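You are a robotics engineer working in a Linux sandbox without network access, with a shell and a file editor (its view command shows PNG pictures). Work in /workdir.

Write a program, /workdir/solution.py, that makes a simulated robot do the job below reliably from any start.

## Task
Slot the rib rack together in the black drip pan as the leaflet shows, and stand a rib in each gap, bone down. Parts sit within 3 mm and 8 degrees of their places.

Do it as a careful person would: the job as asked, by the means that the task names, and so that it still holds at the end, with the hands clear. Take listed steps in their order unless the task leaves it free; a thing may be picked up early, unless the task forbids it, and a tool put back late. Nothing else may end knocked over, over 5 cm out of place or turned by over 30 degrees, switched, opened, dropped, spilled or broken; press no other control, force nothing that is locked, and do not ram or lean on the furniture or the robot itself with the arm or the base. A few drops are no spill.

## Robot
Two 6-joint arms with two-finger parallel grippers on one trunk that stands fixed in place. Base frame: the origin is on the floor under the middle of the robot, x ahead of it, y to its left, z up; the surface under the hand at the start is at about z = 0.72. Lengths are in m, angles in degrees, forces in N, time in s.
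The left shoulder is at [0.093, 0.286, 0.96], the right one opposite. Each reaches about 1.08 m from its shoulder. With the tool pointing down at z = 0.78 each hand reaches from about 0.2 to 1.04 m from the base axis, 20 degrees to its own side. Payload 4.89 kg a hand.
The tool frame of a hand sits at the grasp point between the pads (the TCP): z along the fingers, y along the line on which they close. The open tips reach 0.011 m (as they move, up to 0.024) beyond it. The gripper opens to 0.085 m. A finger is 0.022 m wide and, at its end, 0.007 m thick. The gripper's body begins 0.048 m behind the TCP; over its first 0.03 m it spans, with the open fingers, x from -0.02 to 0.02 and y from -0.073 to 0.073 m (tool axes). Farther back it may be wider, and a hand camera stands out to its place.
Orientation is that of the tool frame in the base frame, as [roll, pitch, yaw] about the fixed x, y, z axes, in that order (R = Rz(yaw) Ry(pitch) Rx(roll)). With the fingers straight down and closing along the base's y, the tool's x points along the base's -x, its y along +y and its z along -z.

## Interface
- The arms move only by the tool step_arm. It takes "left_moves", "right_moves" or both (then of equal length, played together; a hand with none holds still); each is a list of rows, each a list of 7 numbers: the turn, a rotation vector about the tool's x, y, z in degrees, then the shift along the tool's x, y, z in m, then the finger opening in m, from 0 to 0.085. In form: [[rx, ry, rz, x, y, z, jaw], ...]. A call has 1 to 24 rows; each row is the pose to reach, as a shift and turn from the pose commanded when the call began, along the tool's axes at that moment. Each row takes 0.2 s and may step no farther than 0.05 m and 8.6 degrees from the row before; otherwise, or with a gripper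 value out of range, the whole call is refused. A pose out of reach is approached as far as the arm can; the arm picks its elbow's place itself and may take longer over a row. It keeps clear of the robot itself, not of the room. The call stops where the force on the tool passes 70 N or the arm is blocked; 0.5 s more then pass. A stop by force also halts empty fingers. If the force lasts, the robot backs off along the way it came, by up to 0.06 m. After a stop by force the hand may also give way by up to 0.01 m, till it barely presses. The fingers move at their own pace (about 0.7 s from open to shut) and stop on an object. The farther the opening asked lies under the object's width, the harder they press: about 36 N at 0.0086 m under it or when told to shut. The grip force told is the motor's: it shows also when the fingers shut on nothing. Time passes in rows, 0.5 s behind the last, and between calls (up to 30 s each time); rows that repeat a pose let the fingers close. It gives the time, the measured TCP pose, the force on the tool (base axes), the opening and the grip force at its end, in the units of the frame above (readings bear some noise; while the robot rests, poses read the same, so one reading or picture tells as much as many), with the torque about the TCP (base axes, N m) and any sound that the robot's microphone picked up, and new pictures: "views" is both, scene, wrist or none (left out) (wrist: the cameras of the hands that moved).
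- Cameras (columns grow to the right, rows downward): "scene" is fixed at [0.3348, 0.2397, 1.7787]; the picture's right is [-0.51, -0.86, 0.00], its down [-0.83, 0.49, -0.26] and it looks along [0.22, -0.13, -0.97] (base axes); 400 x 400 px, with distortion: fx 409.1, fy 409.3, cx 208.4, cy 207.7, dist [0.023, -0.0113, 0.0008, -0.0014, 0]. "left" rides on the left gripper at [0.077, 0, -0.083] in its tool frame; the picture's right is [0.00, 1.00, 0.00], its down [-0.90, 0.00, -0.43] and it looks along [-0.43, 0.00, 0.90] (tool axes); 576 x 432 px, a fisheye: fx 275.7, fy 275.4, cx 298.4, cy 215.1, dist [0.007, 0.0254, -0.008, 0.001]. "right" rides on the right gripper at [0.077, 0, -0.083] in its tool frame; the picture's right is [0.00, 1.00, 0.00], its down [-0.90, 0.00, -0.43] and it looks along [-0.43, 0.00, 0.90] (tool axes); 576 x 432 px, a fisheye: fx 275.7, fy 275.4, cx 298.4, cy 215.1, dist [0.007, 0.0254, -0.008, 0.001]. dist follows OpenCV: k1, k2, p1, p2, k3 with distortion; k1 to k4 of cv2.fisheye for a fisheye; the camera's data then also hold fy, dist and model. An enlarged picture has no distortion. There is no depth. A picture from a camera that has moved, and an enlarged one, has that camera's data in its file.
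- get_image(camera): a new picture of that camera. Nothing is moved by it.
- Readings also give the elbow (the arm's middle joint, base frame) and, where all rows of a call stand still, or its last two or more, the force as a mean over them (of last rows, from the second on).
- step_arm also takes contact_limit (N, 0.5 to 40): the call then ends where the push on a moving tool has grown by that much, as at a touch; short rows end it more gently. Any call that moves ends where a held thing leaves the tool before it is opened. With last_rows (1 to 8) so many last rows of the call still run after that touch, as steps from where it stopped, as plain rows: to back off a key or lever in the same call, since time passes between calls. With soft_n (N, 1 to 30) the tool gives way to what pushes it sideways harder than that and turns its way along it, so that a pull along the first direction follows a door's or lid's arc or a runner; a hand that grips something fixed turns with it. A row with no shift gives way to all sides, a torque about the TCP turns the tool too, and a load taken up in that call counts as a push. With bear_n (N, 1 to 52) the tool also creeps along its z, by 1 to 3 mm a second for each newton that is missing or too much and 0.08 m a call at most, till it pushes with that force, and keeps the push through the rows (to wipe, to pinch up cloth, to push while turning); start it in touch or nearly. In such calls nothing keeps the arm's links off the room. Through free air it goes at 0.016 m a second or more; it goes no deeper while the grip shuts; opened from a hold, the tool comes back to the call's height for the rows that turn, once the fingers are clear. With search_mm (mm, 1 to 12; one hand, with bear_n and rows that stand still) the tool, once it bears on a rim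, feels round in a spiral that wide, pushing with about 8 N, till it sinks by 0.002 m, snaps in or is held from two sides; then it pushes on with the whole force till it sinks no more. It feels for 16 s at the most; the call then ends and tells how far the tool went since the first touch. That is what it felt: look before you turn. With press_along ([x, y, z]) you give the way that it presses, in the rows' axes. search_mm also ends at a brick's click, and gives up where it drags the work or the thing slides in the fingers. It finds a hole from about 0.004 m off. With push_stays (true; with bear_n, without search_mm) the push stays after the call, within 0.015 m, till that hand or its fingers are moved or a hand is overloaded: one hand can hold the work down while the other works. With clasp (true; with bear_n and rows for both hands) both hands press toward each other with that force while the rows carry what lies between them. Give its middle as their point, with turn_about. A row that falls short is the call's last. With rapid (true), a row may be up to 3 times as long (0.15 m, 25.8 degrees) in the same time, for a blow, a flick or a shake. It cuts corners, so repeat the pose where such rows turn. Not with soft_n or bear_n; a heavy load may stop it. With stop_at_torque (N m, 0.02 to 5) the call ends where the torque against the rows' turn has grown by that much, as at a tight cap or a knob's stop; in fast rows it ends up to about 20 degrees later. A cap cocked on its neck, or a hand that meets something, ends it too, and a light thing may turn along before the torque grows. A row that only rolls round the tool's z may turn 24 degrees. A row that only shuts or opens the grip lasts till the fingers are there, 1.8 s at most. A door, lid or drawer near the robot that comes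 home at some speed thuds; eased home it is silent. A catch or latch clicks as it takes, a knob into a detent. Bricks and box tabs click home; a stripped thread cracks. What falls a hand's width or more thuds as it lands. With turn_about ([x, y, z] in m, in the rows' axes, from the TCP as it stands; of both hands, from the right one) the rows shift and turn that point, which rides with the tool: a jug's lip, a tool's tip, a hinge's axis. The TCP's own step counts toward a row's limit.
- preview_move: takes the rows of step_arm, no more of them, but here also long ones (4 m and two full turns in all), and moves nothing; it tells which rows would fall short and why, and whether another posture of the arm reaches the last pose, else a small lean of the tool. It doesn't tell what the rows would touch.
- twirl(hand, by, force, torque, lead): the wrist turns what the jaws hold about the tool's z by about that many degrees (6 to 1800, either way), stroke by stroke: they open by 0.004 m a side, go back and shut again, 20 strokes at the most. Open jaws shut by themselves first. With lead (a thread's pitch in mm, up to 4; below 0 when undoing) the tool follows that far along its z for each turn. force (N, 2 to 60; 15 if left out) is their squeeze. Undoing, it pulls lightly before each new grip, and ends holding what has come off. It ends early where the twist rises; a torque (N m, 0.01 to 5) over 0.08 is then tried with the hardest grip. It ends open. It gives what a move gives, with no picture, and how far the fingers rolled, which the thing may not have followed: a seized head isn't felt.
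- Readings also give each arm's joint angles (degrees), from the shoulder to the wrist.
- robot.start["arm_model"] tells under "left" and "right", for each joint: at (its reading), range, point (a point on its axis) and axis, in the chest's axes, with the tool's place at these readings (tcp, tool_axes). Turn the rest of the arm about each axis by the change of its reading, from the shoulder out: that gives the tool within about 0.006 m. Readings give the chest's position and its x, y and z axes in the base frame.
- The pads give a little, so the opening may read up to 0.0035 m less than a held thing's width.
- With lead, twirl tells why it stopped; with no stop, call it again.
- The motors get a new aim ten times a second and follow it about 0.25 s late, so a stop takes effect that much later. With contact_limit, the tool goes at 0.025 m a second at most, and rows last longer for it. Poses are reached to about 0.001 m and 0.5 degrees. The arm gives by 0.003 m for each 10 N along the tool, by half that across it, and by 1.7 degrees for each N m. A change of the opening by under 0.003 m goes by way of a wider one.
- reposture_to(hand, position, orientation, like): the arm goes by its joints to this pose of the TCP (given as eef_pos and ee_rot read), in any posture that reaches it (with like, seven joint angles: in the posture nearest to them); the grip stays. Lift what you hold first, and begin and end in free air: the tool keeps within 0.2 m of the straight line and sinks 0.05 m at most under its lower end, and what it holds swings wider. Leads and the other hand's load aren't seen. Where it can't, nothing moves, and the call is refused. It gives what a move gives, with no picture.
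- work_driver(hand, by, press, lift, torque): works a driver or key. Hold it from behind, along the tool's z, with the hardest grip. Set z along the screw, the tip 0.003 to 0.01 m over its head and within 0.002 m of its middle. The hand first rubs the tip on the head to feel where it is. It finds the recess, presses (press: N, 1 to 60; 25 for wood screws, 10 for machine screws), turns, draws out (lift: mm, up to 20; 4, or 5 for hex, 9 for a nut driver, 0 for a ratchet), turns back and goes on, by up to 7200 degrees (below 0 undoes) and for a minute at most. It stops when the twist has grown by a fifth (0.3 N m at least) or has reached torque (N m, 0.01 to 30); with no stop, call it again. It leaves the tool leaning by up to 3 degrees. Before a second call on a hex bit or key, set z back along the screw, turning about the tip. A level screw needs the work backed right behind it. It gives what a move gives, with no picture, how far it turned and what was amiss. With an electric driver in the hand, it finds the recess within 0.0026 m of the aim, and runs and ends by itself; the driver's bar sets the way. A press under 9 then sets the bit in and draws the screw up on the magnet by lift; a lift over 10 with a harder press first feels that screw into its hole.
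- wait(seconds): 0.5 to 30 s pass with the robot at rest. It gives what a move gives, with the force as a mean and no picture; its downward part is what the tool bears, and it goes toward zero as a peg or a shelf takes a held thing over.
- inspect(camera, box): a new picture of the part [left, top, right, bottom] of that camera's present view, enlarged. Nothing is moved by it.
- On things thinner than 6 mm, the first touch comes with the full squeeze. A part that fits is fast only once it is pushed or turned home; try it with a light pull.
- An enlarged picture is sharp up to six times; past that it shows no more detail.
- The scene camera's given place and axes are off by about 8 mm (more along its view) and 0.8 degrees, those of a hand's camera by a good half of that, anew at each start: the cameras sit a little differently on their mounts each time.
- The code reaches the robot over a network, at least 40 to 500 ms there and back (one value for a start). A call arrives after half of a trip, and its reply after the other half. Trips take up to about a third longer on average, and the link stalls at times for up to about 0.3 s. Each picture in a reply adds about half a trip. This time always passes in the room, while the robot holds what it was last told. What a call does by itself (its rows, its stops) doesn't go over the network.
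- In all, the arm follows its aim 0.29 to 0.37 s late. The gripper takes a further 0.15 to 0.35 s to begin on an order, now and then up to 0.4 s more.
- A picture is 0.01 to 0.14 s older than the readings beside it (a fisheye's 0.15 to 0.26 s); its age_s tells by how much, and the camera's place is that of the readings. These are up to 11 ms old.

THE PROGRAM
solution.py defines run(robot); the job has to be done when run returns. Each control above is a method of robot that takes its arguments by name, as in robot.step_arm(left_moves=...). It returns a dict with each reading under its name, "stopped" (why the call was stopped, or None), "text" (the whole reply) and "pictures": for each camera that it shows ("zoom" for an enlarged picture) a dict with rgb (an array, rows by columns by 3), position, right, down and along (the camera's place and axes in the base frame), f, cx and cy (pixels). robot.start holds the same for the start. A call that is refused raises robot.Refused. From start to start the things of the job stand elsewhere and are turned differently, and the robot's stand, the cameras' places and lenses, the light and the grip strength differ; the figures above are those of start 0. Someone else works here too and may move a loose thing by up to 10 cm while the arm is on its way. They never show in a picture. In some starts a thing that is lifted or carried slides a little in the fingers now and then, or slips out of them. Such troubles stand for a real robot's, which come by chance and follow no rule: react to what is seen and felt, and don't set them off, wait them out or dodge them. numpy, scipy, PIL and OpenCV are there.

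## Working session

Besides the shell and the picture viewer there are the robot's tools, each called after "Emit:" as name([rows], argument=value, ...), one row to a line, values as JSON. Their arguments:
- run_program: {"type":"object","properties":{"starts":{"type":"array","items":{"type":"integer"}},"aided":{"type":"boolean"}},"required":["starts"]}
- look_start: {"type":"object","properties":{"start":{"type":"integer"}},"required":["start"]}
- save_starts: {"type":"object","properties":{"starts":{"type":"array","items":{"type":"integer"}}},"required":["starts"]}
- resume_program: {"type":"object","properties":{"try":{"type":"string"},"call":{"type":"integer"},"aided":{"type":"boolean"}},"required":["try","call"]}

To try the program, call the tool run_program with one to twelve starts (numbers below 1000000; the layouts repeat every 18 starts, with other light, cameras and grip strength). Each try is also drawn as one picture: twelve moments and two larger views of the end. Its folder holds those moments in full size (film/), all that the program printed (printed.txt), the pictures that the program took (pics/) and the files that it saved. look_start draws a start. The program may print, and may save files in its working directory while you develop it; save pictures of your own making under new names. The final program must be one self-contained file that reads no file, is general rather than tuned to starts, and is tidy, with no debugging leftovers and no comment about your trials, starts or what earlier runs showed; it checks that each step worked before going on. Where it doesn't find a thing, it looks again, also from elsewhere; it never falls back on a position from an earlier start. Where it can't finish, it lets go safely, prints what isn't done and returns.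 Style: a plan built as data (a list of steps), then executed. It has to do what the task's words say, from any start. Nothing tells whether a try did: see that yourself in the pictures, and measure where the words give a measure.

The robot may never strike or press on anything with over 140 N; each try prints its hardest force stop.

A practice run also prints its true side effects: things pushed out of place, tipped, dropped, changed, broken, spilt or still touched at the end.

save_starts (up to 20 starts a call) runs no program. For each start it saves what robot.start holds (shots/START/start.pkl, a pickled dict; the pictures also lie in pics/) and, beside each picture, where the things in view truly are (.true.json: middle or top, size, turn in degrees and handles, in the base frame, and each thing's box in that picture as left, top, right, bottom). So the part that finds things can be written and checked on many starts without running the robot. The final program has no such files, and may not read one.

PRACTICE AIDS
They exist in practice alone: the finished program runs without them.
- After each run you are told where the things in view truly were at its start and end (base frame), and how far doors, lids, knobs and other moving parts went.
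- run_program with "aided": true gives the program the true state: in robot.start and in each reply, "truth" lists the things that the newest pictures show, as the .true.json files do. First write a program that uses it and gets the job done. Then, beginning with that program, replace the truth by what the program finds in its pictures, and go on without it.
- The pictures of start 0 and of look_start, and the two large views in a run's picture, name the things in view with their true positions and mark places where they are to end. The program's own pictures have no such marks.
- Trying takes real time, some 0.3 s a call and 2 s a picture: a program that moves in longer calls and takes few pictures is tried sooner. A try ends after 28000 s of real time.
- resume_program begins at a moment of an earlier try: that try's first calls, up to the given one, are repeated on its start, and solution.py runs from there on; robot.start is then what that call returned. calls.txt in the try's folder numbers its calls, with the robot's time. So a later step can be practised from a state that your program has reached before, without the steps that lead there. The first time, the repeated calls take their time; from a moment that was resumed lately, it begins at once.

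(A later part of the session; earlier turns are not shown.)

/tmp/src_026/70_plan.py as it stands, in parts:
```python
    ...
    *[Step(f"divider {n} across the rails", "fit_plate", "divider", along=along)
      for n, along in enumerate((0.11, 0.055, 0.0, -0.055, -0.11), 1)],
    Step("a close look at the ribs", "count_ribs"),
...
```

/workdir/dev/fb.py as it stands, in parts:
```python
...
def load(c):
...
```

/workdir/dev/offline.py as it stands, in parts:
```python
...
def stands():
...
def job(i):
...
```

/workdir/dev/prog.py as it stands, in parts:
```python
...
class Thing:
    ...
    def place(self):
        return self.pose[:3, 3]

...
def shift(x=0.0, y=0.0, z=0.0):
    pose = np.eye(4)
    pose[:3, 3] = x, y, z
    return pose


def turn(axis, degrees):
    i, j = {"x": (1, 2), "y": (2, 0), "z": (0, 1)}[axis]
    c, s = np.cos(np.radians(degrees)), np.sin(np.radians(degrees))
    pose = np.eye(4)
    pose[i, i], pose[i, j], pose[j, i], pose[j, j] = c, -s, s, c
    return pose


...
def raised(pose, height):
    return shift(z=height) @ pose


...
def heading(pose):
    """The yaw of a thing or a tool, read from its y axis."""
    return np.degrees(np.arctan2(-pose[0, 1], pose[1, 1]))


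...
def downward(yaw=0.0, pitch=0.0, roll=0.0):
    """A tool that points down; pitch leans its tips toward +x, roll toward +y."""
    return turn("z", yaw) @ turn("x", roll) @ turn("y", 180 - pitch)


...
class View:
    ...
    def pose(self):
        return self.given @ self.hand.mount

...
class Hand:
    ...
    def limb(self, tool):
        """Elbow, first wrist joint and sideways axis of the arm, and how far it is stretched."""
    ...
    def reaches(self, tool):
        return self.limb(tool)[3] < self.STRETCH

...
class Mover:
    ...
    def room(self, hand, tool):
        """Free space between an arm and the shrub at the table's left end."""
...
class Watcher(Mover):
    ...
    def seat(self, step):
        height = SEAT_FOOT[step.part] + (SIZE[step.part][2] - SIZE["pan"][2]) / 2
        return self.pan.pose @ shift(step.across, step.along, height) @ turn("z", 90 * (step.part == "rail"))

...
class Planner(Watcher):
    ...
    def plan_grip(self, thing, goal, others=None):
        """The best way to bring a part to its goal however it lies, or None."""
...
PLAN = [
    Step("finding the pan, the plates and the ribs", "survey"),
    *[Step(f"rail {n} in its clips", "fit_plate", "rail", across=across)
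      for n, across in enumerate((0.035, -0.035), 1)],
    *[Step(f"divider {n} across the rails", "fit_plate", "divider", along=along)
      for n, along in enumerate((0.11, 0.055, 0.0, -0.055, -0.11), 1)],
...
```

View /tmp/m1.png

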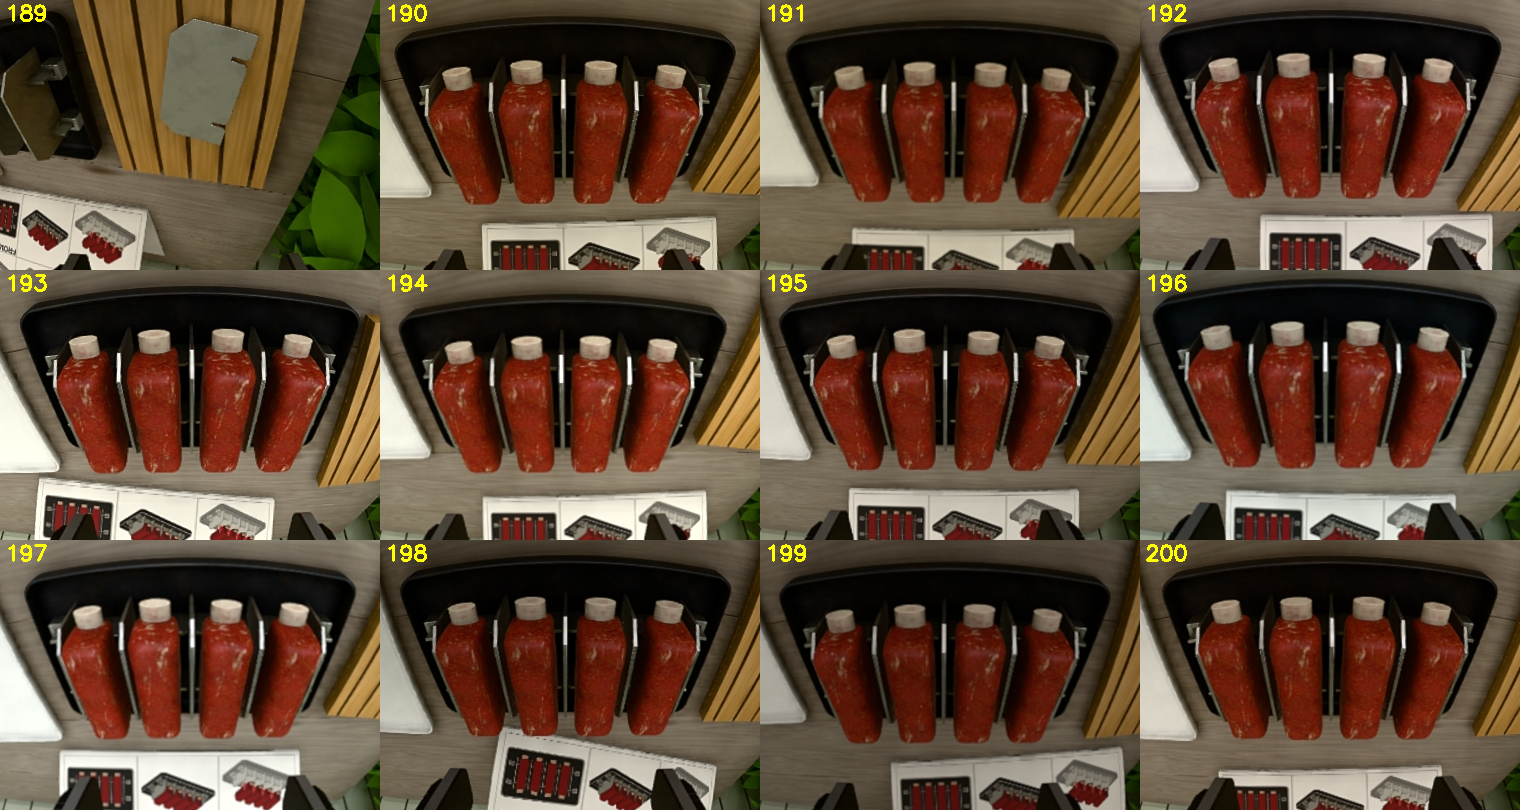

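View /workdir/runs/027_start189/film.png

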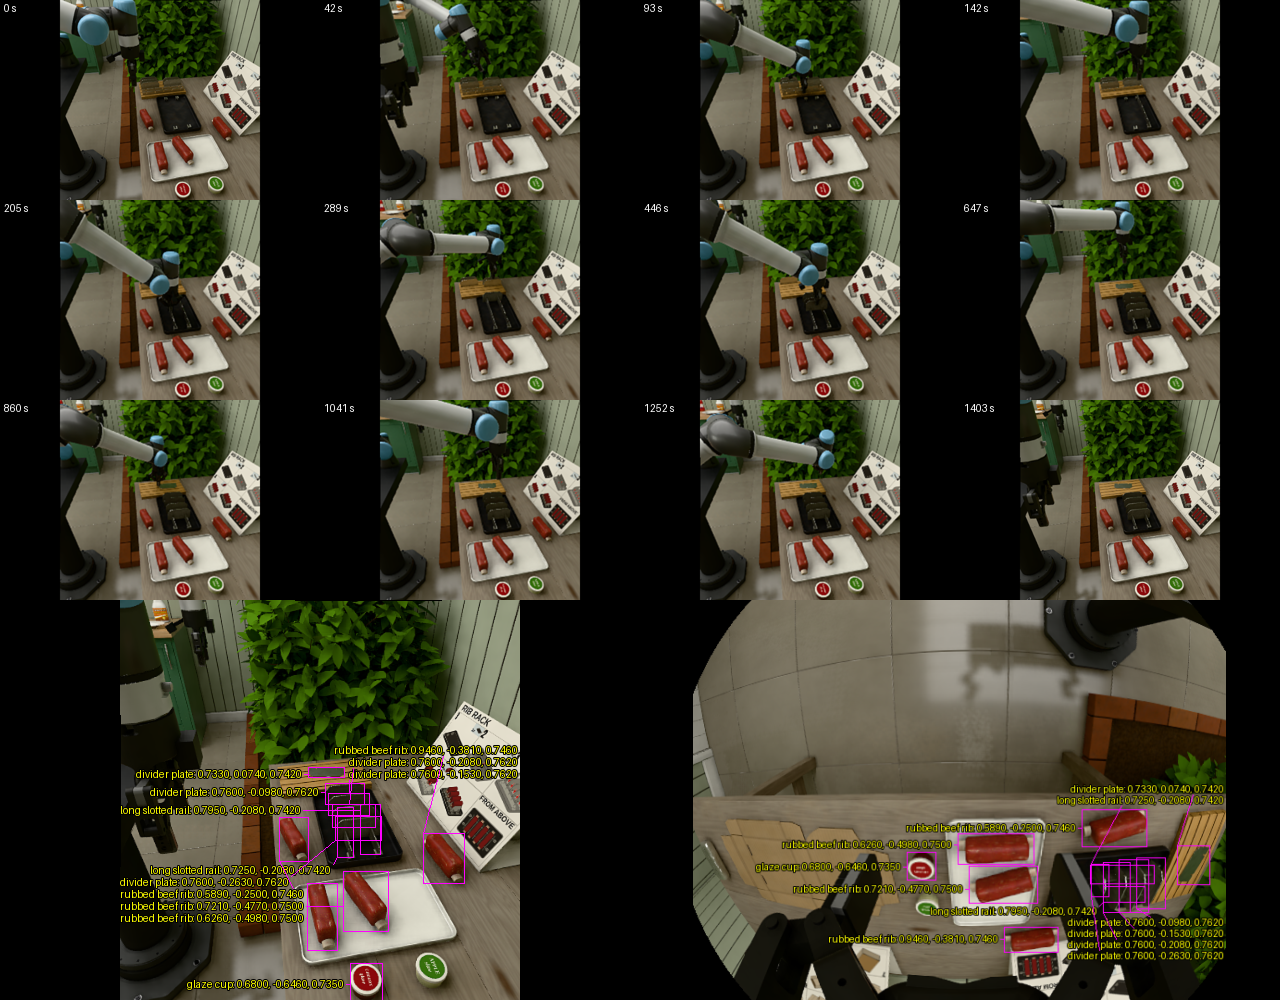

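```bash
cd /workdir/runs/027_start189; cat printed.txt; head -5 calls.txt; python3 - <<'E'
import glob,json,os
fs=sorted([f for f in glob.glob('pics/*.json') if 'scene' not in f],key=lambda f:int(os.path.basename(f).split('_')[0]))
print(json.load(open(fs[5])))
calls=[l.split() for l in open('calls.txt') if l[0].isdigit()]
gi=[c for c in calls if c[3]=='get_image']
fs=fs[2:]
print(len(fs),len(gi))
prev=0
for f,c in zip(fs,gi):
    d=json.load(open(f))
    if int(c[0])>105: print(c[0],c[1],os.path.basename(f)[:-5],int(c[0])-prev,[round(x,3) for x in d['position']],end=' | ')
    prev=int(c[0])
E
```

```text
Stopped: a divider could not be fitted. Not done: divider 5 across the rails; a close look at the ribs; a rib in gap 1; a rib in gap 2; a rib in gap 3; a rib in gap 4; the last look at the ribs; hands clear.
1 2.8 s step_arm
2 5.4 s step_arm
3 5.7 s get_image
4 9.7 s step_arm
5 10.0 s get_image
{'position': [0.618, -0.3867, 0.9553], 'right': [0.0028, 0.914, 0.4058], 'down': [0.9037, -0.176, 0.3902], 'along': [0.428, 0.3657, -0.8265], 'f': 275.7, 'cx': 298.4, 'cy': 215.1, 'fy': 275.4, 'dist': [0.007, 0.0254, -0.008, 0.001], 'model': 'fisheye', 'age_s': 0.24}
205 205
107 246.1 134_right 7 [0.568, -0.038, 0.957] | 109 248.6 136_right 2 [0.568, 0.054, 0.957] | 111 250.8 138_right 2 [0.566, 0.052, 0.91] | 118 261.6 146_right 7 [0.678, -0.095, 0.978] | 130 284.6 159_right 12 [0.717, -0.032, 0.96] | 132 286.9 161_right 2 [0.716, 0.059, 0.957] | 134 289.2 164_right 2 [0.716, 0.058, 0.91] | 141 300.3 171_right 7 [0.682, -0.15, 0.981] | 146 307.6 177_right 5 [0.637, 0.021, 0.99] | 148 310.2 179_right 2 [0.606, 0.103, 0.968] | 150 312.8 181_right 2 [0.614, 0.108, 1.005] | 152 317.0 183_right 2 [0.678, -0.207, 1.052] | 154 319.8 185_right 2 [0.536, -0.265, 0.972] | 156 323.0 188_right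 2 [0.633, -0.09, 1.015] | 158 326.1 190_right 2 [0.688, -0.149, 1.021] | 160 328.9 192_right 2 [0.571, -0.199, 0.953] | 162 332.0 194_right 2 [0.654, -0.054, 0.991] | 164 335.6 196_right 2 [0.684, -0.237, 1.005] | 166 340.6 199_right 2 [0.686, -0.059, 1.004] | 168 344.2 201_right 2 [0.562, -0.108, 0.946] | 170 358.9 204_right 2 [0.686, -0.241, 0.96] | 172 361.3 206_right 2 [0.688, -0.15, 0.96] | 174 363.5 208_right 2 [0.686, -0.153, 0.914] | 181 373.7 215_right 7 [0.682, -0.149, 0.978] | 192 399.3 228_right 11 [0.674, -0.206, 1.051] | 194 402.0 230_right 2 [0.538, -0.263, 0.968] | 196 405.3 232_right 2 [0.632, -0.088, 1.017] | 202 424.0 239_right 6 [0.568, -0.001, 0.959] | 204 426.4 241_right 2 [0.565, 0.087, 0.96] | 206 428.6 243_right 2 [0.564, 0.089, 0.912] | 213 440.3 250_right 7 [0.683, -0.204, 0.974] | 224 461.5 262_right 11 [0.692, 0.002, 0.933] | 226 463.9 264_right 2 [0.693, 0.093, 0.934] | 228 466.1 266_right 2 [0.694, 0.092, 0.888] | 235 476.6 274_right 7 [0.638, 0.023, 0.992] | 237 479.2 276_right 2 [0.604, 0.106, 0.968] | 239 481.8 278_right 2 [0.613, 0.112, 1.003] | 241 485.9 280_right 2 [0.675, -0.205, 1.053] | 243 488.6 282_right 2 [0.538, -0.264, 0.967] | 245 491.8 284_right 2 [0.633, -0.09, 1.014] | 247 495.2 287_right 2 [0.689, 0.077, 1.022] | 249 498.0 289_right 2 [0.601, 0.049, 0.952] | 251 501.2 291_right 2 [0.607, 0.134, 0.99] | 253 504.8 293_right 2 [0.716, 0.011, 1.006] | 255 509.8 295_right 2 [0.7, 0.174, 1.005] | 257 513.4 297_right 2 [0.594, 0.139, 0.945] | 259 525.3 300_right 2 [0.561, 0.034, 0.958] | 261 527.6 302_right 2 [0.562, 0.121, 0.958] | 263 529.9 304_right 2 [0.561, 0.123, 0.909] | 270 542.2 311_right 7 [0.682, -0.263, 0.981] | 280 575.5 322_right 10 [0.675, -0.205, 1.05] | 282 578.3 324_right 2 [0.534, -0.264, 0.968] | 284 581.5 326_right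 2 [0.635, -0.091, 1.015] | 296 628.2 339_right 12 [0.638, 0.021, 0.993] | 298 630.8 341_right 2 [0.604, 0.103, 0.968] | 300 633.4 343_right 2 [0.612, 0.109, 1.004] | 302 637.6 345_right 2 [0.677, -0.208, 1.053] | 304 640.5 347_right 2 [0.535, -0.267, 0.97] | 306 643.7 349_right 2 [0.633, -0.092, 1.016] | 308 647.2 352_right 2 [0.655, 0.068, 1.022] | 310 650.0 354_right 2 [0.536, 0.017, 0.951] | 312 653.1 356_right 2 [0.603, 0.148, 0.992] | 314 656.7 358_right 2 [0.65, -0.024, 1.005] | 316 661.7 360_right 2 [0.65, 0.153, 1.004] | 318 665.3 362_right 2 [0.527, 0.107, 0.946] | 326 708.1 371_right 8 [0.635, 0.019, 0.992] | 328 710.6 373_right 2 [0.603, 0.102, 0.967] | 330 713.2 375_right 2 [0.613, 0.11, 1.002] | 332 717.4 377_right 2 [0.675, -0.206, 1.05] | 334 720.2 379_right 2 [0.537, -0.265, 0.965] | 336 723.4 381_right 2 [0.633, -0.09, 1.014] | 338 727.0 383_right 2 [0.707, 0.043, 1.02] | 340 729.8 385_right 2 [0.622, 0.017, 0.952] | 342 733.0 388_right 2 [0.64, 0.114, 0.99] | 344 736.5 390_right 2 [0.736, -0.023, 1.005] | 346 741.5 392_right 2 [0.719, 0.143, 1.005] | 348 745.1 394_right 2 [0.615, 0.108, 0.948] | 356 783.0 403_right 8 [0.639, 0.022, 0.993] | 358 785.6 405_right 2 [0.607, 0.105, 0.965] | 360 788.2 407_right 2 [0.612, 0.11, 1.003] | 362 792.2 409_right 2 [0.677, -0.206, 1.051] | 364 795.1 411_right 2 [0.536, -0.262, 0.97] | 366 798.3 413_right 2 [0.633, -0.092, 1.018] | 368 801.6 415_right 2 [0.71, 0.046, 1.018] | 370 804.4 417_right 2 [0.628, 0.018, 0.95] | 372 807.6 419_right 2 [0.647, 0.115, 0.991] | 374 811.2 421_right 2 [0.742, -0.022, 1.006] | 376 816.1 424_right 2 [0.711, 0.133, 1.006] | 378 819.7 426_right 2 [0.62, 0.108, 0.949] | 386 867.6 435_right 8 [0.636, 0.021, 0.992] | 388 870.1 437_right 2 [0.604, 0.102, 0.968] | 390 872.7 439_right 2 [0.613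, 0.11, 1.003] | 392 877.0 441_right 2 [0.675, -0.208, 1.053] | 394 879.8 443_right 2 [0.537, -0.265, 0.968] | 396 883.0 445_right 2 [0.633, -0.093, 1.014] | 398 886.6 447_right 2 [0.709, 0.036, 1.02] | 400 889.4 449_right 2 [0.639, 0.017, 0.952] | 402 892.5 451_right 2 [0.64, 0.102, 0.99] | 404 896.3 453_right 2 [0.751, -0.022, 1.006] | 406 901.3 455_right 2 [0.719, 0.133, 1.004] | 408 904.9 457_right 2 [0.629, 0.107, 0.945] | 416 950.1 466_right 8 [0.637, 0.02, 0.994] | 418 952.7 468_right 2 [0.603, 0.102, 0.969] | 420 955.4 470_right 2 [0.612, 0.11, 1.004] | 422 959.6 472_right 2 [0.676, -0.206, 1.053] | 424 962.4 474_right 2 [0.537, -0.264, 0.968] | 426 965.5 476_right 2 [0.633, -0.092, 1.015] | 428 969.1 478_right 2 [0.711, 0.035, 1.022] | 430 971.9 480_right 2 [0.64, 0.018, 0.951] | 432 975.0 482_right 2 [0.641, 0.104, 0.989] | 434 978.6 484_right 2 [0.753, -0.021, 1.004] | 436 983.6 486_right 2 [0.721, 0.133, 1.005] | 438 987.2 489_right 2 [0.632, 0.108, 0.945] | 446 1031.7 497_right 8 [0.638, 0.021, 0.991] | 448 1034.3 499_right 2 [0.606, 0.105, 0.967] | 450 1037.0 501_right 2 [0.613, 0.111, 1.001] | 452 1041.4 504_right 2 [0.675, -0.201, 1.051] | 454 1044.1 506_right 2 [0.536, -0.265, 0.969] | 456 1047.3 508_right 2 [0.633, -0.093, 1.018] | 458 1050.8 510_right 2 [0.635, 0.075, 1.023] | 460 1053.6 512_right 2 [0.515, 0.026, 0.949] | 462 1056.8 514_right 2 [0.581, 0.16, 0.99] | 464 1060.4 516_right 2 [0.628, -0.013, 1.004] | 466 1065.4 518_right 2 [0.628, 0.163, 1.004] | 468 1069.0 520_right 2 [0.505, 0.117, 0.945] | 476 1111.3 529_right 8 [0.638, 0.02, 0.994] | 478 1113.9 531_right 2 [0.604, 0.103, 0.968] | 480 1116.5 533_right 2 [0.614, 0.11, 1.002] | 482 1120.8 535_right 2 [0.677, -0.205, 1.051] | 484 1123.6 537_right 2 [0.536, -0.263, 0.968] | 486 1126.8 539_right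 2 [0.631, -0.092, 1.016] | 488 1130.1 541_right 2 [0.707, 0.03, 1.019] | 490 1132.9 543_right 2 [0.639, 0.015, 0.952] | 492 1136.0 545_right 2 [0.64, 0.102, 0.991] | 494 1139.7 547_right 2 [0.754, -0.025, 1.006] | 496 1144.7 549_right 2 [0.72, 0.131, 1.005] | 498 1148.3 551_right 2 [0.633, 0.105, 0.946] | 506 1184.7 560_right 8 [0.637, 0.02, 0.992] | 508 1187.3 562_right 2 [0.604, 0.103, 0.967] | 510 1189.9 564_right 2 [0.612, 0.11, 1.002] | 512 1194.2 566_right 2 [0.681, -0.205, 1.054] | 514 1197.0 568_right 2 [0.536, -0.262, 0.968] | 516 1200.2 570_right 2 [0.629, -0.089, 1.015] | 518 1203.6 572_right 2 [0.712, 0.033, 1.018] | 520 1206.4 574_right 2 [0.645, 0.013, 0.95] | 522 1209.6 576_right 2 [0.647, 0.103, 0.991] | 524 1213.2 578_right 2 [0.758, -0.025, 1.006] | 526 1218.2 580_right 2 [0.725, 0.13, 1.004] | 528 1221.7 582_right 2 [0.637, 0.105, 0.945] | 536 1266.6 591_right 8 [0.639, 0.021, 0.994] | 538 1269.2 593_right 2 [0.605, 0.105, 0.968] | 540 1271.8 595_right 2 [0.614, 0.11, 1.003] | 542 1276.0 597_right 2 [0.678, -0.204, 1.051] | 544 1278.8 599_right 2 [0.539, -0.265, 0.968] | 546 1282.0 601_right 2 [0.631, -0.09, 1.014] | 548 1285.5 603_right 2 [0.627, 0.081, 1.02] | 550 1288.3 605_right 2 [0.51, 0.029, 0.952] | 552 1291.5 607_right 2 [0.578, 0.164, 0.992] | 554 1295.2 609_right 2 [0.624, -0.01, 1.006] | 556 1300.2 611_right 2 [0.623, 0.167, 1.005] | 558 1303.8 613_right 2 [0.501, 0.119, 0.945] | 566 1345.1 622_right 8 [0.635, 0.021, 0.991] | 568 1347.7 624_right 2 [0.605, 0.103, 0.966] | 570 1350.3 626_right 2 [0.614, 0.109, 1.002] | 572 1354.3 628_right 2 [0.674, -0.204, 1.051] | 574 1357.1 630_right 2 [0.535, -0.264, 0.967] | 576 1360.3 632_right 2 [0.631, -0.092, 1.014] | 578 1363.6 634_right 2 [0.716, 0.053, 1.021] | 580 1366.4 636_right 2 [0.612, 0.014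, 0.95] | 582 1369.6 638_right 2 [0.631, 0.112, 0.991] | 584 1373.2 640_right 2 [0.727, -0.025, 1.007] | 586 1378.2 642_right 2 [0.71, 0.14, 1.005] | 588 1381.8 644_right 2 [0.605, 0.105, 0.945] | 
```

```bash
cd /workdir/dev; export OMP_NUM_THREADS=1 OPENBLAS_NUM_THREADS=1; cat off2.py | head -60; cat > t.py <<'E'
from offline import *
np.set_printoptions(suppress=True,precision=4,linewidth=200)
j=job(9); j.stock=[]; steps=[s for s in PLAN if s.action=='fit_plate']; j.rack=steps[:6]
for dz in (0,-0.001,-0.002,0.001):
  for side in (90,-90):
    p=Thing('divider',shift(0.733,0.074,0.7425+dz)@turn('z',-9)@turn('x',side)); j.strays=[p]
    t0=time.time(); g=j.plan_grip(p,j.seat(steps[6])); print(dz,side,g and (g.hand.side,g.cost,g.goal[:3,3]),time.time()-t0)
E
python3 t.py
```

```text
from offline import *
def scene(i,case,rng):
    j=job(i)
    if j.stand is None:
        T=stands()[i]; j.stand=[t for t in T if t.kind=='stand'][0]; j.stock=[t for t in T if t.kind in('rail','divider')]
    steps=[s for s in PLAN if s.action=='fit_plate']; order=sorted(j.stock,key=lambda p:carry(inverse(j.stand.pose),p.place)@(0.1,1,0))
    if case.startswith('rib'):
        j.rack=steps; j.stock=[]; k=rng.integers(0,4)
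        if len(j.ribs)<=k: return None
        for r,s in zip(j.ribs[:k],gaps()): r.pose=j.seat(s)
        r=j.ribs[k]; p=r.place if case=='rib home' else j.pan.place+(rng.uniform(-.12,.12),rng.uniform(-.22,-.19),0)
        r.pose=shift(p[0],p[1],TABLE+0.021)@turn('z',heading(r.pose)+rng.normal(0,20))@turn('x',rng.choice([90,-90]))
        if any(box_distance(body_points(r),o).min()<-0.003 for o in j.ribs if o is not r): return None
        return j,r,gaps()[k]
    k=rng.integers(0,2) if case.startswith('rail') else rng.integers(2,7)
    if case=='tent': k=rng.integers(2,5)
    j.rack=steps[:k]; j.stock=order[k+1:]; p=order[k]; H=p.size[2]; st=steps[k]
    x,y,_=carry(inverse(j.stand.pose),p.place)
    if case.endswith('stand'): p.pose=j.stand.pose@shift(x+rng.normal(0,.005),y-H/2-rng.uniform(0,.006),0.012)@turn('z',rng.normal(0,4))@turn('x',90)
    elif case=='tent': p.pose=j.stand.pose@shift(x+rng.normal(0,.003),y-0.004,0.008)@turn('x',-36)@shift(z=0.032)
    elif case.endswith('rails'):
        if k>5: return None
        p.pose=j.pan.pose@shift(rng.normal(0,.012),st.along-0.03,0.0295)@turn('z',rng.normal(0,10))@turn('x',rng.choice([90,-90]))
    elif case.endswith('pan'): p.pose=j.pan.pose@shift(rng.choice([-0.06,0.06,0]) if k==0 else rng.choice([-0.06,0]),0,-0.0065)@turn('z',90)@turn('x',rng.choice([90,-90]))
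    elif case.endswith('table'): p.pose=shift(*(j.pan.place[:2]+(rng.uniform(-.17,-.15),rng.uniform(-.1,.1))),TABLE+0.0015)@turn('z',90+rng.normal(0,15))@turn('x',rng.choice([90,-90]))
    j.strays=[p]
    if any(box_distance(body_points(p),o).min()<-0.003 for o in j.ribs): return None
    return j,p,st
def show(g): return f"{g.hand.side[0]}{'>' if g.then else ''}{g.cost:.0f}"
def solve(a):
    i,case,seed=a; s=scene(i,case,np.random.default_rng(seed*100+i))
    if s is None: return ''
    j,t,st=s; out=''
    if t.kind=='rib':
        for _ in range(3):
            g=j.plan_grip(t,j.seat(st))
            if g: return out+show(g)
            u=j.plan_push(t,j.seat(st))
            if not u: return out+'X'
            out+='p' if u.cost<30 else 'P'; t.pose=moved(t.pose,u.stroke-0.01*unit(u.stroke))
        return out+'X'
    for st in [s for s in PLAN if s.action=='fit_plate' and s not in j.rack and s.part==t.kind]:
        for _ in range(4):
            P=j.plates_for(st); p,g=next(((p,g) for p in P for g in [j.plan_grip(p,j.seat(st))] if g),(None,None))
            if g:
                j.forget(p); j.rack.append(st)
                if p is t: return out+show(g)
                out+='.'; break
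            P.sort(key=lambda p:p in j.stock); u=next(filter(None,(j.plan_push(p,j.seat(st)) for p in P)),None)
            if not u: return out+'X'
            out+=('p' if u.cost<30 else 'P') if u.thing is t else 's'; u.thing.pose=moved(u.thing.pose,u.stroke-0.01*unit(u.stroke))
        else: return out+'X'
if __name__=='__main__':
    from multiprocessing import Pool
    with Pool(2) as p:
        for case in sys.argv[1:] or ('div stand','rail stand','tent','div rails','rail pan','div table','rib home','rib between'):
            t0=time.time(); print(case,':',*p.map(solve,[(i,case,1) for i in range(18)],1),f'{time.time()-t0:.0f}s',flush=True)
0 90 None 0.9725635051727295
0 -90 None 1.4559950828552246
-0.001 90 None 0.9762070178985596
-0.001 -90 None 1.0906615257263184
-0.002 90 None 1.1616599559783936
-0.002 -90 None 1.303776502609253
0.001 90 None 0.9245045185089111
0.001 -90 None 1.1999592781066895
```

```bash
cd /workdir/dev; export OMP_NUM_THREADS=1 OPENBLAS_NUM_THREADS=1; cat > t.py <<'E'
from offline import *
import prog,collections
np.set_printoptions(suppress=True,precision=4,linewidth=200)
j=job(9); j.stock=[]; steps=[s for s in PLAN if s.action=='fit_plate']; j.rack=steps[:6]
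print(j.pan.place,j.stand.place,j.shrub)
oc=j.choose_grip
def cg(thing,goal,others,ways,side=0,hands=None,end=0):
    g=oc(thing,goal,others,ways,side,hands,end); print(ways,side,hands[0].side,end,goal[:3,3],round(heading(goal)),g and round(g.cost,1)) if g or 'stray' in ways else None; return g
j.choose_grip=cg
for name in('new','old'):
  if name=='old': j.allows=lambda hand,tool: hand.reaches(tool) and j.room(hand,tool)>0
  for side in (90,):
    p=Thing('divider',shift(0.733,0.074,0.7425)@turn('z',-9)@turn('x',side)); j.strays=[p]
    t0=time.time(); g=j.plan_grip(p,j.seat(steps[6])); print(name,side,g and (g.hand.side,g.cost,g.goal[:3,3]),time.time()-t0)
for h in j.hands.values():
    T=shift(0.733,0.074,0.76)@downward(-9); print(h.side,j.room(h,T),j.room(h,raised(T,0.1)),h.limb(T))
E
python3 t.py | cut -c1-200 | head -70
```

```text
[ 0.76  -0.207  0.732] [0.719 0.059 0.73 ] [0.53  0.245]
lying divider -90 right -1 [ 0.76  -0.207  0.875] 35 0.4
stray divider 0 left 0 [ 0.76  -0.317  0.762] 0 None
lying divider -90 right 1 [ 0.76  -0.207  0.875] 35 0.4
stray divider 0 left 0 [ 0.76  -0.317  0.762] 0 None
lying divider -90 right -1 [ 0.69  -0.257  0.875] 35 0.4
stray divider 0 left 0 [ 0.76  -0.317  0.762] 0 None
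lying divider -90 right 1 [ 0.69  -0.257  0.875] 35 0.4
stray divider 0 left 0 [ 0.76  -0.317  0.762] 0 None
lying divider -90 right -1 [ 0.69  -0.367  0.875] 35 0.4
stray divider 0 left 0 [ 0.76  -0.317  0.762] 0 None
lying divider -90 right 1 [ 0.69  -0.367  0.875] 35 0.4
stray divider 0 left 0 [ 0.76  -0.317  0.762] 0 None
lying divider -90 right -1 [ 0.72  -0.467  0.875] 35 0.4
stray divider 0 left 0 [ 0.76  -0.317  0.762] 0 None
lying divider -90 right 1 [ 0.72  -0.467  0.875] 35 0.4
stray divider 0 left 0 [ 0.76  -0.317  0.762] 0 None
lying divider -90 right -1 [ 0.76  -0.207  0.875] -35 0.4
stray divider 0 left 0 [ 0.76  -0.317  0.762] 0 None
lying divider -90 right 1 [ 0.76  -0.207  0.875] -35 0.4
stray divider 0 left 0 [ 0.76  -0.317  0.762] 0 None
lying divider -90 right -1 [ 0.69  -0.257  0.875] -35 0.4
stray divider 0 left 0 [ 0.76  -0.317  0.762] 0 None
lying divider -90 right 1 [ 0.69  -0.257  0.875] -35 0.4
stray divider 0 left 0 [ 0.76  -0.317  0.762] 0 None
lying divider -90 right -1 [ 0.69  -0.367  0.875] -35 0.4
stray divider 0 left 0 [ 0.76  -0.317  0.762] 0 None
lying divider -90 right 1 [ 0.69  -0.367  0.875] -35 0.4
stray divider 0 left 0 [ 0.76  -0.317  0.762] 0 None
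lying divider -90 right -1 [ 0.72  -0.467  0.875] -35 0.4
stray divider 0 left 0 [ 0.76  -0.317  0.762] 0 None
lying divider -90 right 1 [ 0.72  -0.467  0.875] -35 0.4
stray divider 0 left 0 [ 0.76  -0.317  0.762] 0 None
new 90 None 1.0471034049987793
lying divider -90 right -1 [ 0.76  -0.207  0.875] 35 0.4
stray divider 0 left 0 [ 0.76  -0.317  0.762] 0 None
lying divider -90 right 1 [ 0.76  -0.207  0.875] 35 0.4
stray divider 0 left 0 [ 0.76  -0.317  0.762] 0 None
lying divider -90 right -1 [ 0.69  -0.257  0.875] 35 0.4
stray divider 0 left 0 [ 0.76  -0.317  0.762] 0 None
lying divider -90 right 1 [ 0.69  -0.257  0.875] 35 0.4
stray divider 0 left 0 [ 0.76  -0.317  0.762] 0 None
lying divider -90 right -1 [ 0.69  -0.367  0.875] 35 0.4
stray divider 0 left 0 [ 0.76  -0.317  0.762] 0 None
lying divider -90 right 1 [ 0.69  -0.367  0.875] 35 0.4
stray divider 0 left 0 [ 0.76  -0.317  0.762] 0 None
lying divider -90 right -1 [ 0.72  -0.467  0.875] 35 0.4
stray divider 0 left 0 [ 0.76  -0.317  0.762] 0 None
lying divider -90 right 1 [ 0.72  -0.467  0.875] 35 0.4
stray divider 0 left 0 [ 0.76  -0.317  0.762] 0 None
lying divider -90 right -1 [ 0.76  -0.207  0.875] -35 0.4
stray divider 0 left 0 [ 0.76  -0.317  0.762] 0 None
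lying divider -90 right 1 [ 0.76  -0.207  0.875] -35 0.4
stray divider 0 left 0 [ 0.76  -0.317  0.762] 0 None
lying divider -90 right -1 [ 0.69  -0.257  0.875] -35 0.4
stray divider 0 left 0 [ 0.76  -0.317  0.762] 0 None
lying divider -90 right 1 [ 0.69  -0.257  0.875] -35 0.4
stray divider 0 left 0 [ 0.76  -0.317  0.762] 0 None
lying divider -90 right -1 [ 0.69  -0.367  0.875] -35 0.4
stray divider 0 left 0 [ 0.76  -0.317  0.762] 0 None
lying divider -90 right 1 [ 0.69  -0.367  0.875] -35 0.4
stray divider 0 left 0 [ 0.76  -0.317  0.762] 0 None
lying divider -90 right -1 [ 0.72  -0.467  0.875] -35 0.4
stray divider 0 left 0 [ 0.76  -0.317  0.762] 0 None
lying divider -90 right 1 [ 0.72  -0.467  0.875] -35 0.4
stray divider 0 left 0 [ 0.76  -0.317  0.762] 0 None
old 90 None 0.7903568744659424
right 0.09600000000000004 0.09600000000000004 (array([ 0.3893, -0.2519,  1.1698]), array([ 0.7049, -0.0908,  1.002 ]), array([ 0.4547, -0.8906, -0.    ]), np.float64(0.725149880607243))
left -0.07109876885170516 -0.07208227375164865 (array([0.3728, 0.3243, 1.2316]), array([0.6766, 0.2314, 1.002 ]), array([0.2926, 0.9562, 0.    ]), np.float64(0.6460442708033964))
```

```bash
cd /workdir/dev; export OMP_NUM_THREADS=1 OPENBLAS_NUM_THREADS=1; cat > t.py <<'E'
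from offline import *
def one(i):
    j=job(i); j.stock=[]; steps=[s for s in PLAN if s.action=='fit_plate']; j.rack=steps[:2]
    if j.stand is None: j.stand=[t for t in stands()[i] if t.kind=='stand'][0]
    out=[]
    for x,y in((-0.07,-0.03),(0.07,-0.03),(-0.07,0.04)):
        for side in (90,-90):
            s=''
            for st in (steps[2],steps[4],steps[6]):
                p=Thing('divider',j.stand.pose@shift(x,y,0.012)@turn('x',side)); j.strays=[p]
                g=j.plan_grip(p,j.seat(st)); s+=g.hand.side[0] if g else '-'
            out.append(s)
    out.append('|'); j.rack=[]
    for y in(-0.06,):
        for side in (90,-90):
            s=''
            for st in steps[:2]:
                p=Thing('rail',j.stand.pose@shift(0,y,0.012)@turn('x',side)); j.strays=[p]
                g=j.plan_grip(p,j.seat(st)); s+=g.hand.side[0] if g else '-'
            out.append(s)
    return f'{i} {j.pan.place[:2]} {j.stand.place[:2]} '+' '.join(out)
from multiprocessing import Pool
for l in Pool(2).imap(one,range(18)): print(l)
E
time python3 t.py
```

```text
0 [0.71 0.04] [0.68 0.32] lll rrr lll lll --- --- | ll rr
1 [ 0.76 -0.01] [0.75 0.27] lll rrr --- --- --- --- | ll ll
2 [ 0.76 -0.01] [0.77 0.28] lll rrr --- --- --- --- | ll ll
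3 [ 0.76 -0.06] [0.8  0.22] lll rrr --- --- --- --- | ll ll
4 [ 0.76 -0.06] [0.71 0.22] rrr rrr --- --- rrr rrr | ll rr
5 [ 0.76 -0.06] [0.75 0.21] lll rrr --- --- rrr rrr | ll rr
6 [ 0.76 -0.01] [0.73 0.26] lll rrr lll lll --- --- | ll rr
7 [0.76 0.09] [0.71 0.36] lll lll lll lll lll lll | ll ll
8 [ 0.76 -0.02] [0.71 0.27] rrr rrr --- --- --- --- | ll rr
9 [ 0.76 -0.21] [0.72 0.06] rr- rr- rr- rr- rr- rr- | -r -r
10 [0.76 0.04] [0.75 0.32] lll lll lll lll --- --- | ll ll
11 [ 0.76 -0.11] [0.81 0.16] rrr rrr --- --- --- --- | rr rr
12 [ 0.76 -0.01] [0.81 0.28] --- --- --- --- --- --- | ll ll
13 [ 0.71 -0.11] [0.76 0.17] rrr rrr --- --- rrr rrr | rr rr
14 [ 0.76 -0.01] [0.71 0.27] rrr rrr lll lll --- --- | ll rr
15 [0.71 0.04] [0.7  0.31] lll rrr lll lll --- --- | ll rr
16 [ 0.76 -0.01] [0.8  0.27] lll lll lll lll --- --- | ll ll
17 [ 0.76 -0.01] [0.72 0.28] rrr rrr lll lll --- --- | ll rr
real	1m7.018s
user	2m8.394s
sys	0m0.163s
```

```bash
cd /workdir; sed -i 's/enumerate((0.11, 0.055, 0.0, -0.055, -0.11), 1)/enumerate((-0.11, -0.055, 0.0, 0.055, 0.11), 1)/' src/70_plan.py; cd dev; export OMP_NUM_THREADS=1 OPENBLAS_NUM_THREADS=1; python3 offline.py | cut -c1-150; cat ../src/44_ribs.py
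```

```text
0 [0.71 0.04] l0.2 l1.4 r0.4 r5.0 l0.4 l0.4 [l 160 t28 h-88 3.0] l0.5 | r0.2 r0.2 r0.2 r0.2 2s
1 [ 0.76 -0.01] l0.2 l2.1 r0.4 r6.2 r0.4 r1.5 [l 160 t28 h-82 2.9] r0.4 | r0.2 r0.2 r0.2 r0.6 1s
2 [ 0.76 -0.01] l0.2 l3.4 r0.4 r1.5 l1.5 [l 160 t28 h-109 2.9] r0.4 [l 190 t28 h-84 3.4] r0.4 | r0.2 r0.2 r0.2 r1.5 2s
3 no stand
4 [ 0.76 -0.06] r0.2 r0.9 r0.0 r1.4 r0.4 r2.3 r0.4 | r0.2 r0.2 r0.2 r0.5 0s
5 [ 0.76 -0.06] r0.2 r2.1 r0.0 r2.2 r0.4 r3.2 r0.4 | r0.2 r0.2 r0.2 none[ 1.   -0.26] 1s
6 [ 0.76 -0.01] l0.2 l1.0 r0.4 r3.7 r0.4 r4.8 r1.4 | r0.2 r0.2 r0.2 r0.5 0s
7 [0.76 0.09] l0.2 l0.9 l0.4 l2.8 l0.4 l5.7 l0.4 | l0.2 r0.2 r0.2 r0.2 0s
8 [ 0.76 -0.02] l0.2 r2.1 r0.4 r3.7 r0.4 l0.8 [l 160 t28 h-90 2.9] r0.4 | r0.2 r0.2 r0.2 r0.2 1s
9 [ 0.76 -0.21] r0.2 r0.9 r0.0 r0.0 r0.0 r0.4 r0.0 | r0.2 r0.2 r0.2 r0.2 0s
10 [0.76 0.04] l0.2 l1.3 r1.4 l1.4 l1.4 [l 190 t28 h-93 3.4] l0.4 [l 70 t28 h-93 6.2] l5.2 | r0.2 r0.2 r0.2 r1.4 2s
11 [ 0.76 -0.11] r0.5 r3.8 r0.4 r2.9 r0.4 r4.8 r1.2 | r0.1 r0.2 r0.2 r0.6 0s
12 [ 0.76 -0.01] l0.2 l2.2 r1.4 r4.2 l3.8 [l 160 t28 h-117 3.9] r1.4 [l 70 t28 h-117 30.0] [l 110 t28 h-92 4.8] | r0.2 r0.2 r0.2 r0.4 3s
13 [ 0.71 -0.11] r0.2 r0.9 r0.0 r1.5 r0.0 r1.5 r0.0 | r0.2 r0.2 r0.2 r0.2 0s
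14 [ 0.76 -0.01] r0.2 l2.0 r0.4 r3.7 l0.6 l0.4 [l 70 t28 h-94 3.3] r2.3 | r0.1 r0.2 r1.4 r2.8 1s
15 [0.71 0.04] l0.2 l0.9 r0.4 r5.8 r1.4 l1.4 [l 190 t28 h-90 3.5] l0.5 | r0.1 r0.2 r0.2 r0.5 1s
16 [ 0.76 -0.01] l0.2 l1.7 r1.2 r1.5 r2.3 [l 110 t28 h-110 3.1] r1.5 [l 160 t28 h-110 4.0] r1.5 | r0.2 r0.2 r0.2 r1.4 2s
17 [ 0.76 -0.01] l0.2 l3.2 r0.4 r4.3 l1.1 l0.8 [l 70 t28 h-93 4.1] r3.1 | r0.2 r2.5 r0.2 l2.8 4s
# ---------------------------------------------------------------- the ribs

def rounded_block(size, radius):
    """Points on a block with round edges and corners."""
    ball = unit(lattice(*[(0, 0.42, 1)] * 3)[1:])
    corner = np.array(size) / 2 - radius + radius * ball
    return np.vstack([corner * signs for signs in lattice(*[(1, -1)] * 3)])


RIB_BODY = rounded_block((0.1205, 0.037, 0.048), 0.0095)
BONE_ENDS = [shift(end, 0, -0.014) for end in (0.066, -0.066)]
# The heights over the table on which a rib may rest: table or tray, the stand, the rails.
FLOORS = np.array([0.001, SIZE["stand"][2], SEAT_FOOT["rib"]])


def refine_rib(rib, views, covers=(), freedom=LEVEL, reaches=(0.008, 0.004, 0.002, 0.0012)):
    def response(view, rows, scale):
        red = pixel_values(view.redness, rows)
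        change = np.linalg.norm(step_across(pixel_values(view.colour, rows)), axis=-1)
        inside, outside = np.roll(red, 5, axis=1), np.roll(red, -5, axis=1)
        return change / 40 * ramp(inside, 0.3, 0.5) * ramp(inside - outside, 0.03, 0.25)

    def lines(view, pose):
        points, directions = silhouette(view, pose, RIB_BODY, 0.003)
        world = carry(pose, points)
        # Meat shows no edge against meat, so another rib spoils the outline from behind as well.
        shown = ~(hidden(view, world, [Thing("bone", pose @ end) for end in BONE_ENDS])
                  | hidden(view, 2 * world - view.eye, [other for other in covers if other.kind == "rib"]))
        return points[shown], directions[shown]

    return fit_outline(rib, views, lines, response, freedom, reaches, covers)


def bone_evidence(pose, views):
    """How much more meat the end faces show over their middle than under it: over 0 if the bone is at -z."""
    total, weights = 0.0, 0.3
    for view, end in product(views, (1, -1)):
        facing = unit(carry(inverse(pose), view.eye) - (0.06 * end, 0, 0))[0] * end
        over, under = (carry(pose, lattice([0.06 * end], (-0.006, 0, 0.006), [z])) for z in (0.013, -0.013))
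        weight = ramp(facing, 0.25, 0.6) * view.sample(view.open_area, np.vstack([over, under])).min()
        total += weight * (view.sample(view.meatiness, over).mean() - view.sample(view.meatiness, under).mean())
        weights += weight
    return total / weights


def come_to_rest(pose):
    """A rib's pose, made level if it is nearly so."""
    level = levelled(pose)
    square = min((level @ turn("x", roll) for roll in (0, 90, 180, 270)), key=lambda other: apart(other, pose)[1])
    return square if apart(square, pose)[1] < 7 else pose


def oddness(rib, others):
    """0 for a rib that stands on something; more if it hovers, cuts into another part, lies on its side or leans."""
    points = np.vstack([np.zeros(3), *map(body_points, others)])
    cut, borne = (-box_distance(points + rise * UP, rib).min() for rise in (0, 0.007))
    hover = np.abs(rib.place[2] - half_height(rib) - TABLE - FLOORS).min() * (borne < 0)
    leans = np.abs(rib.pose[2, 1:3]).max() < 0.999
    return 0.7 * ramp(hover, 0.003, 0.008) + 1.5 * ramp(cut, 0.002, 0.008) + 0.3 * (tilt(rib.pose) > 45) + 0.6 * leans


def fit_rib(guess, views, covers, freedom=FREE):
    """The rib that fits best near a guess, with its bone on the side where it shows, and how well it fits."""
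    near = best_views(views, guess[:3, 3], 6)
    if len(near) < 2:
        return Thing("rib", guess), 0.0
    pose, share, count = refine_rib(Thing("rib", guess), near, covers, freedom, (0.012, 0.007, 0.004, 0.002))
    rib, bone = Thing("rib", come_to_rest(pose)), bone_evidence(pose, near)
    if bone < (-0.15 if tilt(pose) < 45 else 0):
        rib.pose = rib.pose @ turn("x", 180)
    return rib, share * (count > 60)


def rib_guesses(views, centre, half):
    """Poses of upright and lying ribs wherever a patch of meat shows: on the table, in the rack or on top of it."""
    guesses = []
    for foot in (0.002, SEAT_FOOT["rib"], SEAT_FOOT["divider"] + SIZE["divider"][2]):
        grid, values, seen = plan_view(views, "meatiness", TABLE + foot + 0.034, centre, half)
        score, yaw = match_rectangle(grid, values, seen, (0.118, 0.04), np.arange(-90, 90, 6), 0.02, 0.012)
        for cell in peaks(score, 0.3, 0.02)[:8]:
            flat = shift(*grid[cell][:2], TABLE + foot) @ turn("z", yaw[cell])
            guesses += [raised(flat, 0.026), raised(flat, 0.019) @ turn("x", 90)]
    return guesses


def clear_of(rib, others):
    return all(box_distance(rib.place, other) > 0.008 for other in others)


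def looks_meaty(rib, views):
    """Whether meat shows where a rib is thought to be, be it that of another which lies on it."""
    points = carry(levelled(rib.pose), lattice(np.linspace(-0.045, 0.045, 7), (-0.008, 0.008), [0.015]))
    shown = np.array([view.sample(view.open_area, points) for view in views])
    return (shown * [view.sample(view.meatiness, points) for view in views]).sum() >= 0.75 * shown.sum()


def find_ribs(views, centre, half, covers, known):
    """The ribs that lie within `half` of a centre, whichever way up.

    Doubtful fits are shaken and tried again. A known upright rib is favoured where it was.
    """
    known = [rib for rib in known if (np.abs(rib.place - centre)[:2] < half).all()]
    ribs, guesses = [], [rib.pose for rib in known] + rib_guesses(views, centre, half)
    for _ in range(4):
        others = ribs + [rib for rib in known if clear_of(rib, ribs)]

        def around(pose):
            return [*covers, *(rib for rib in others if box_distance(pose[:3, 3], rib) > 0.005)]

        fits = [fit_rib(guess, views, around(guess)) for guess in guesses]
        for rib in known:
            again, share = fit_rib(rib.pose, views, around(rib.pose), LEVEL)
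            if share > 0.6 and tilt(rib.pose) < 5 and apart(again.pose, rib.pose)[0] < 0.005:
                fits.append((again, share + 0.1))
        kept = {}
        for rib, share in sorted(fits, key=lambda fit: 0.15 * oddness(fit[0], around(fit[0].pose)) - fit[1]):
            if share > 0.33 and clear_of(rib, kept):
                kept[rib] = share
        ribs, guesses = [rib for rib in kept if kept[rib] > 0.58], [rib.pose for rib in kept]
        for rib, share in kept.items():
            if share < 0.75 or oddness(rib, around(rib.pose)) > 0.2:
                guesses += [rib.pose @ turn("x", roll) for roll in (30, 60, 90, 120, 150)]
                guesses += [raised(rib.pose, rise) for rise in (0.012, -0.012)]
    return ribs
```

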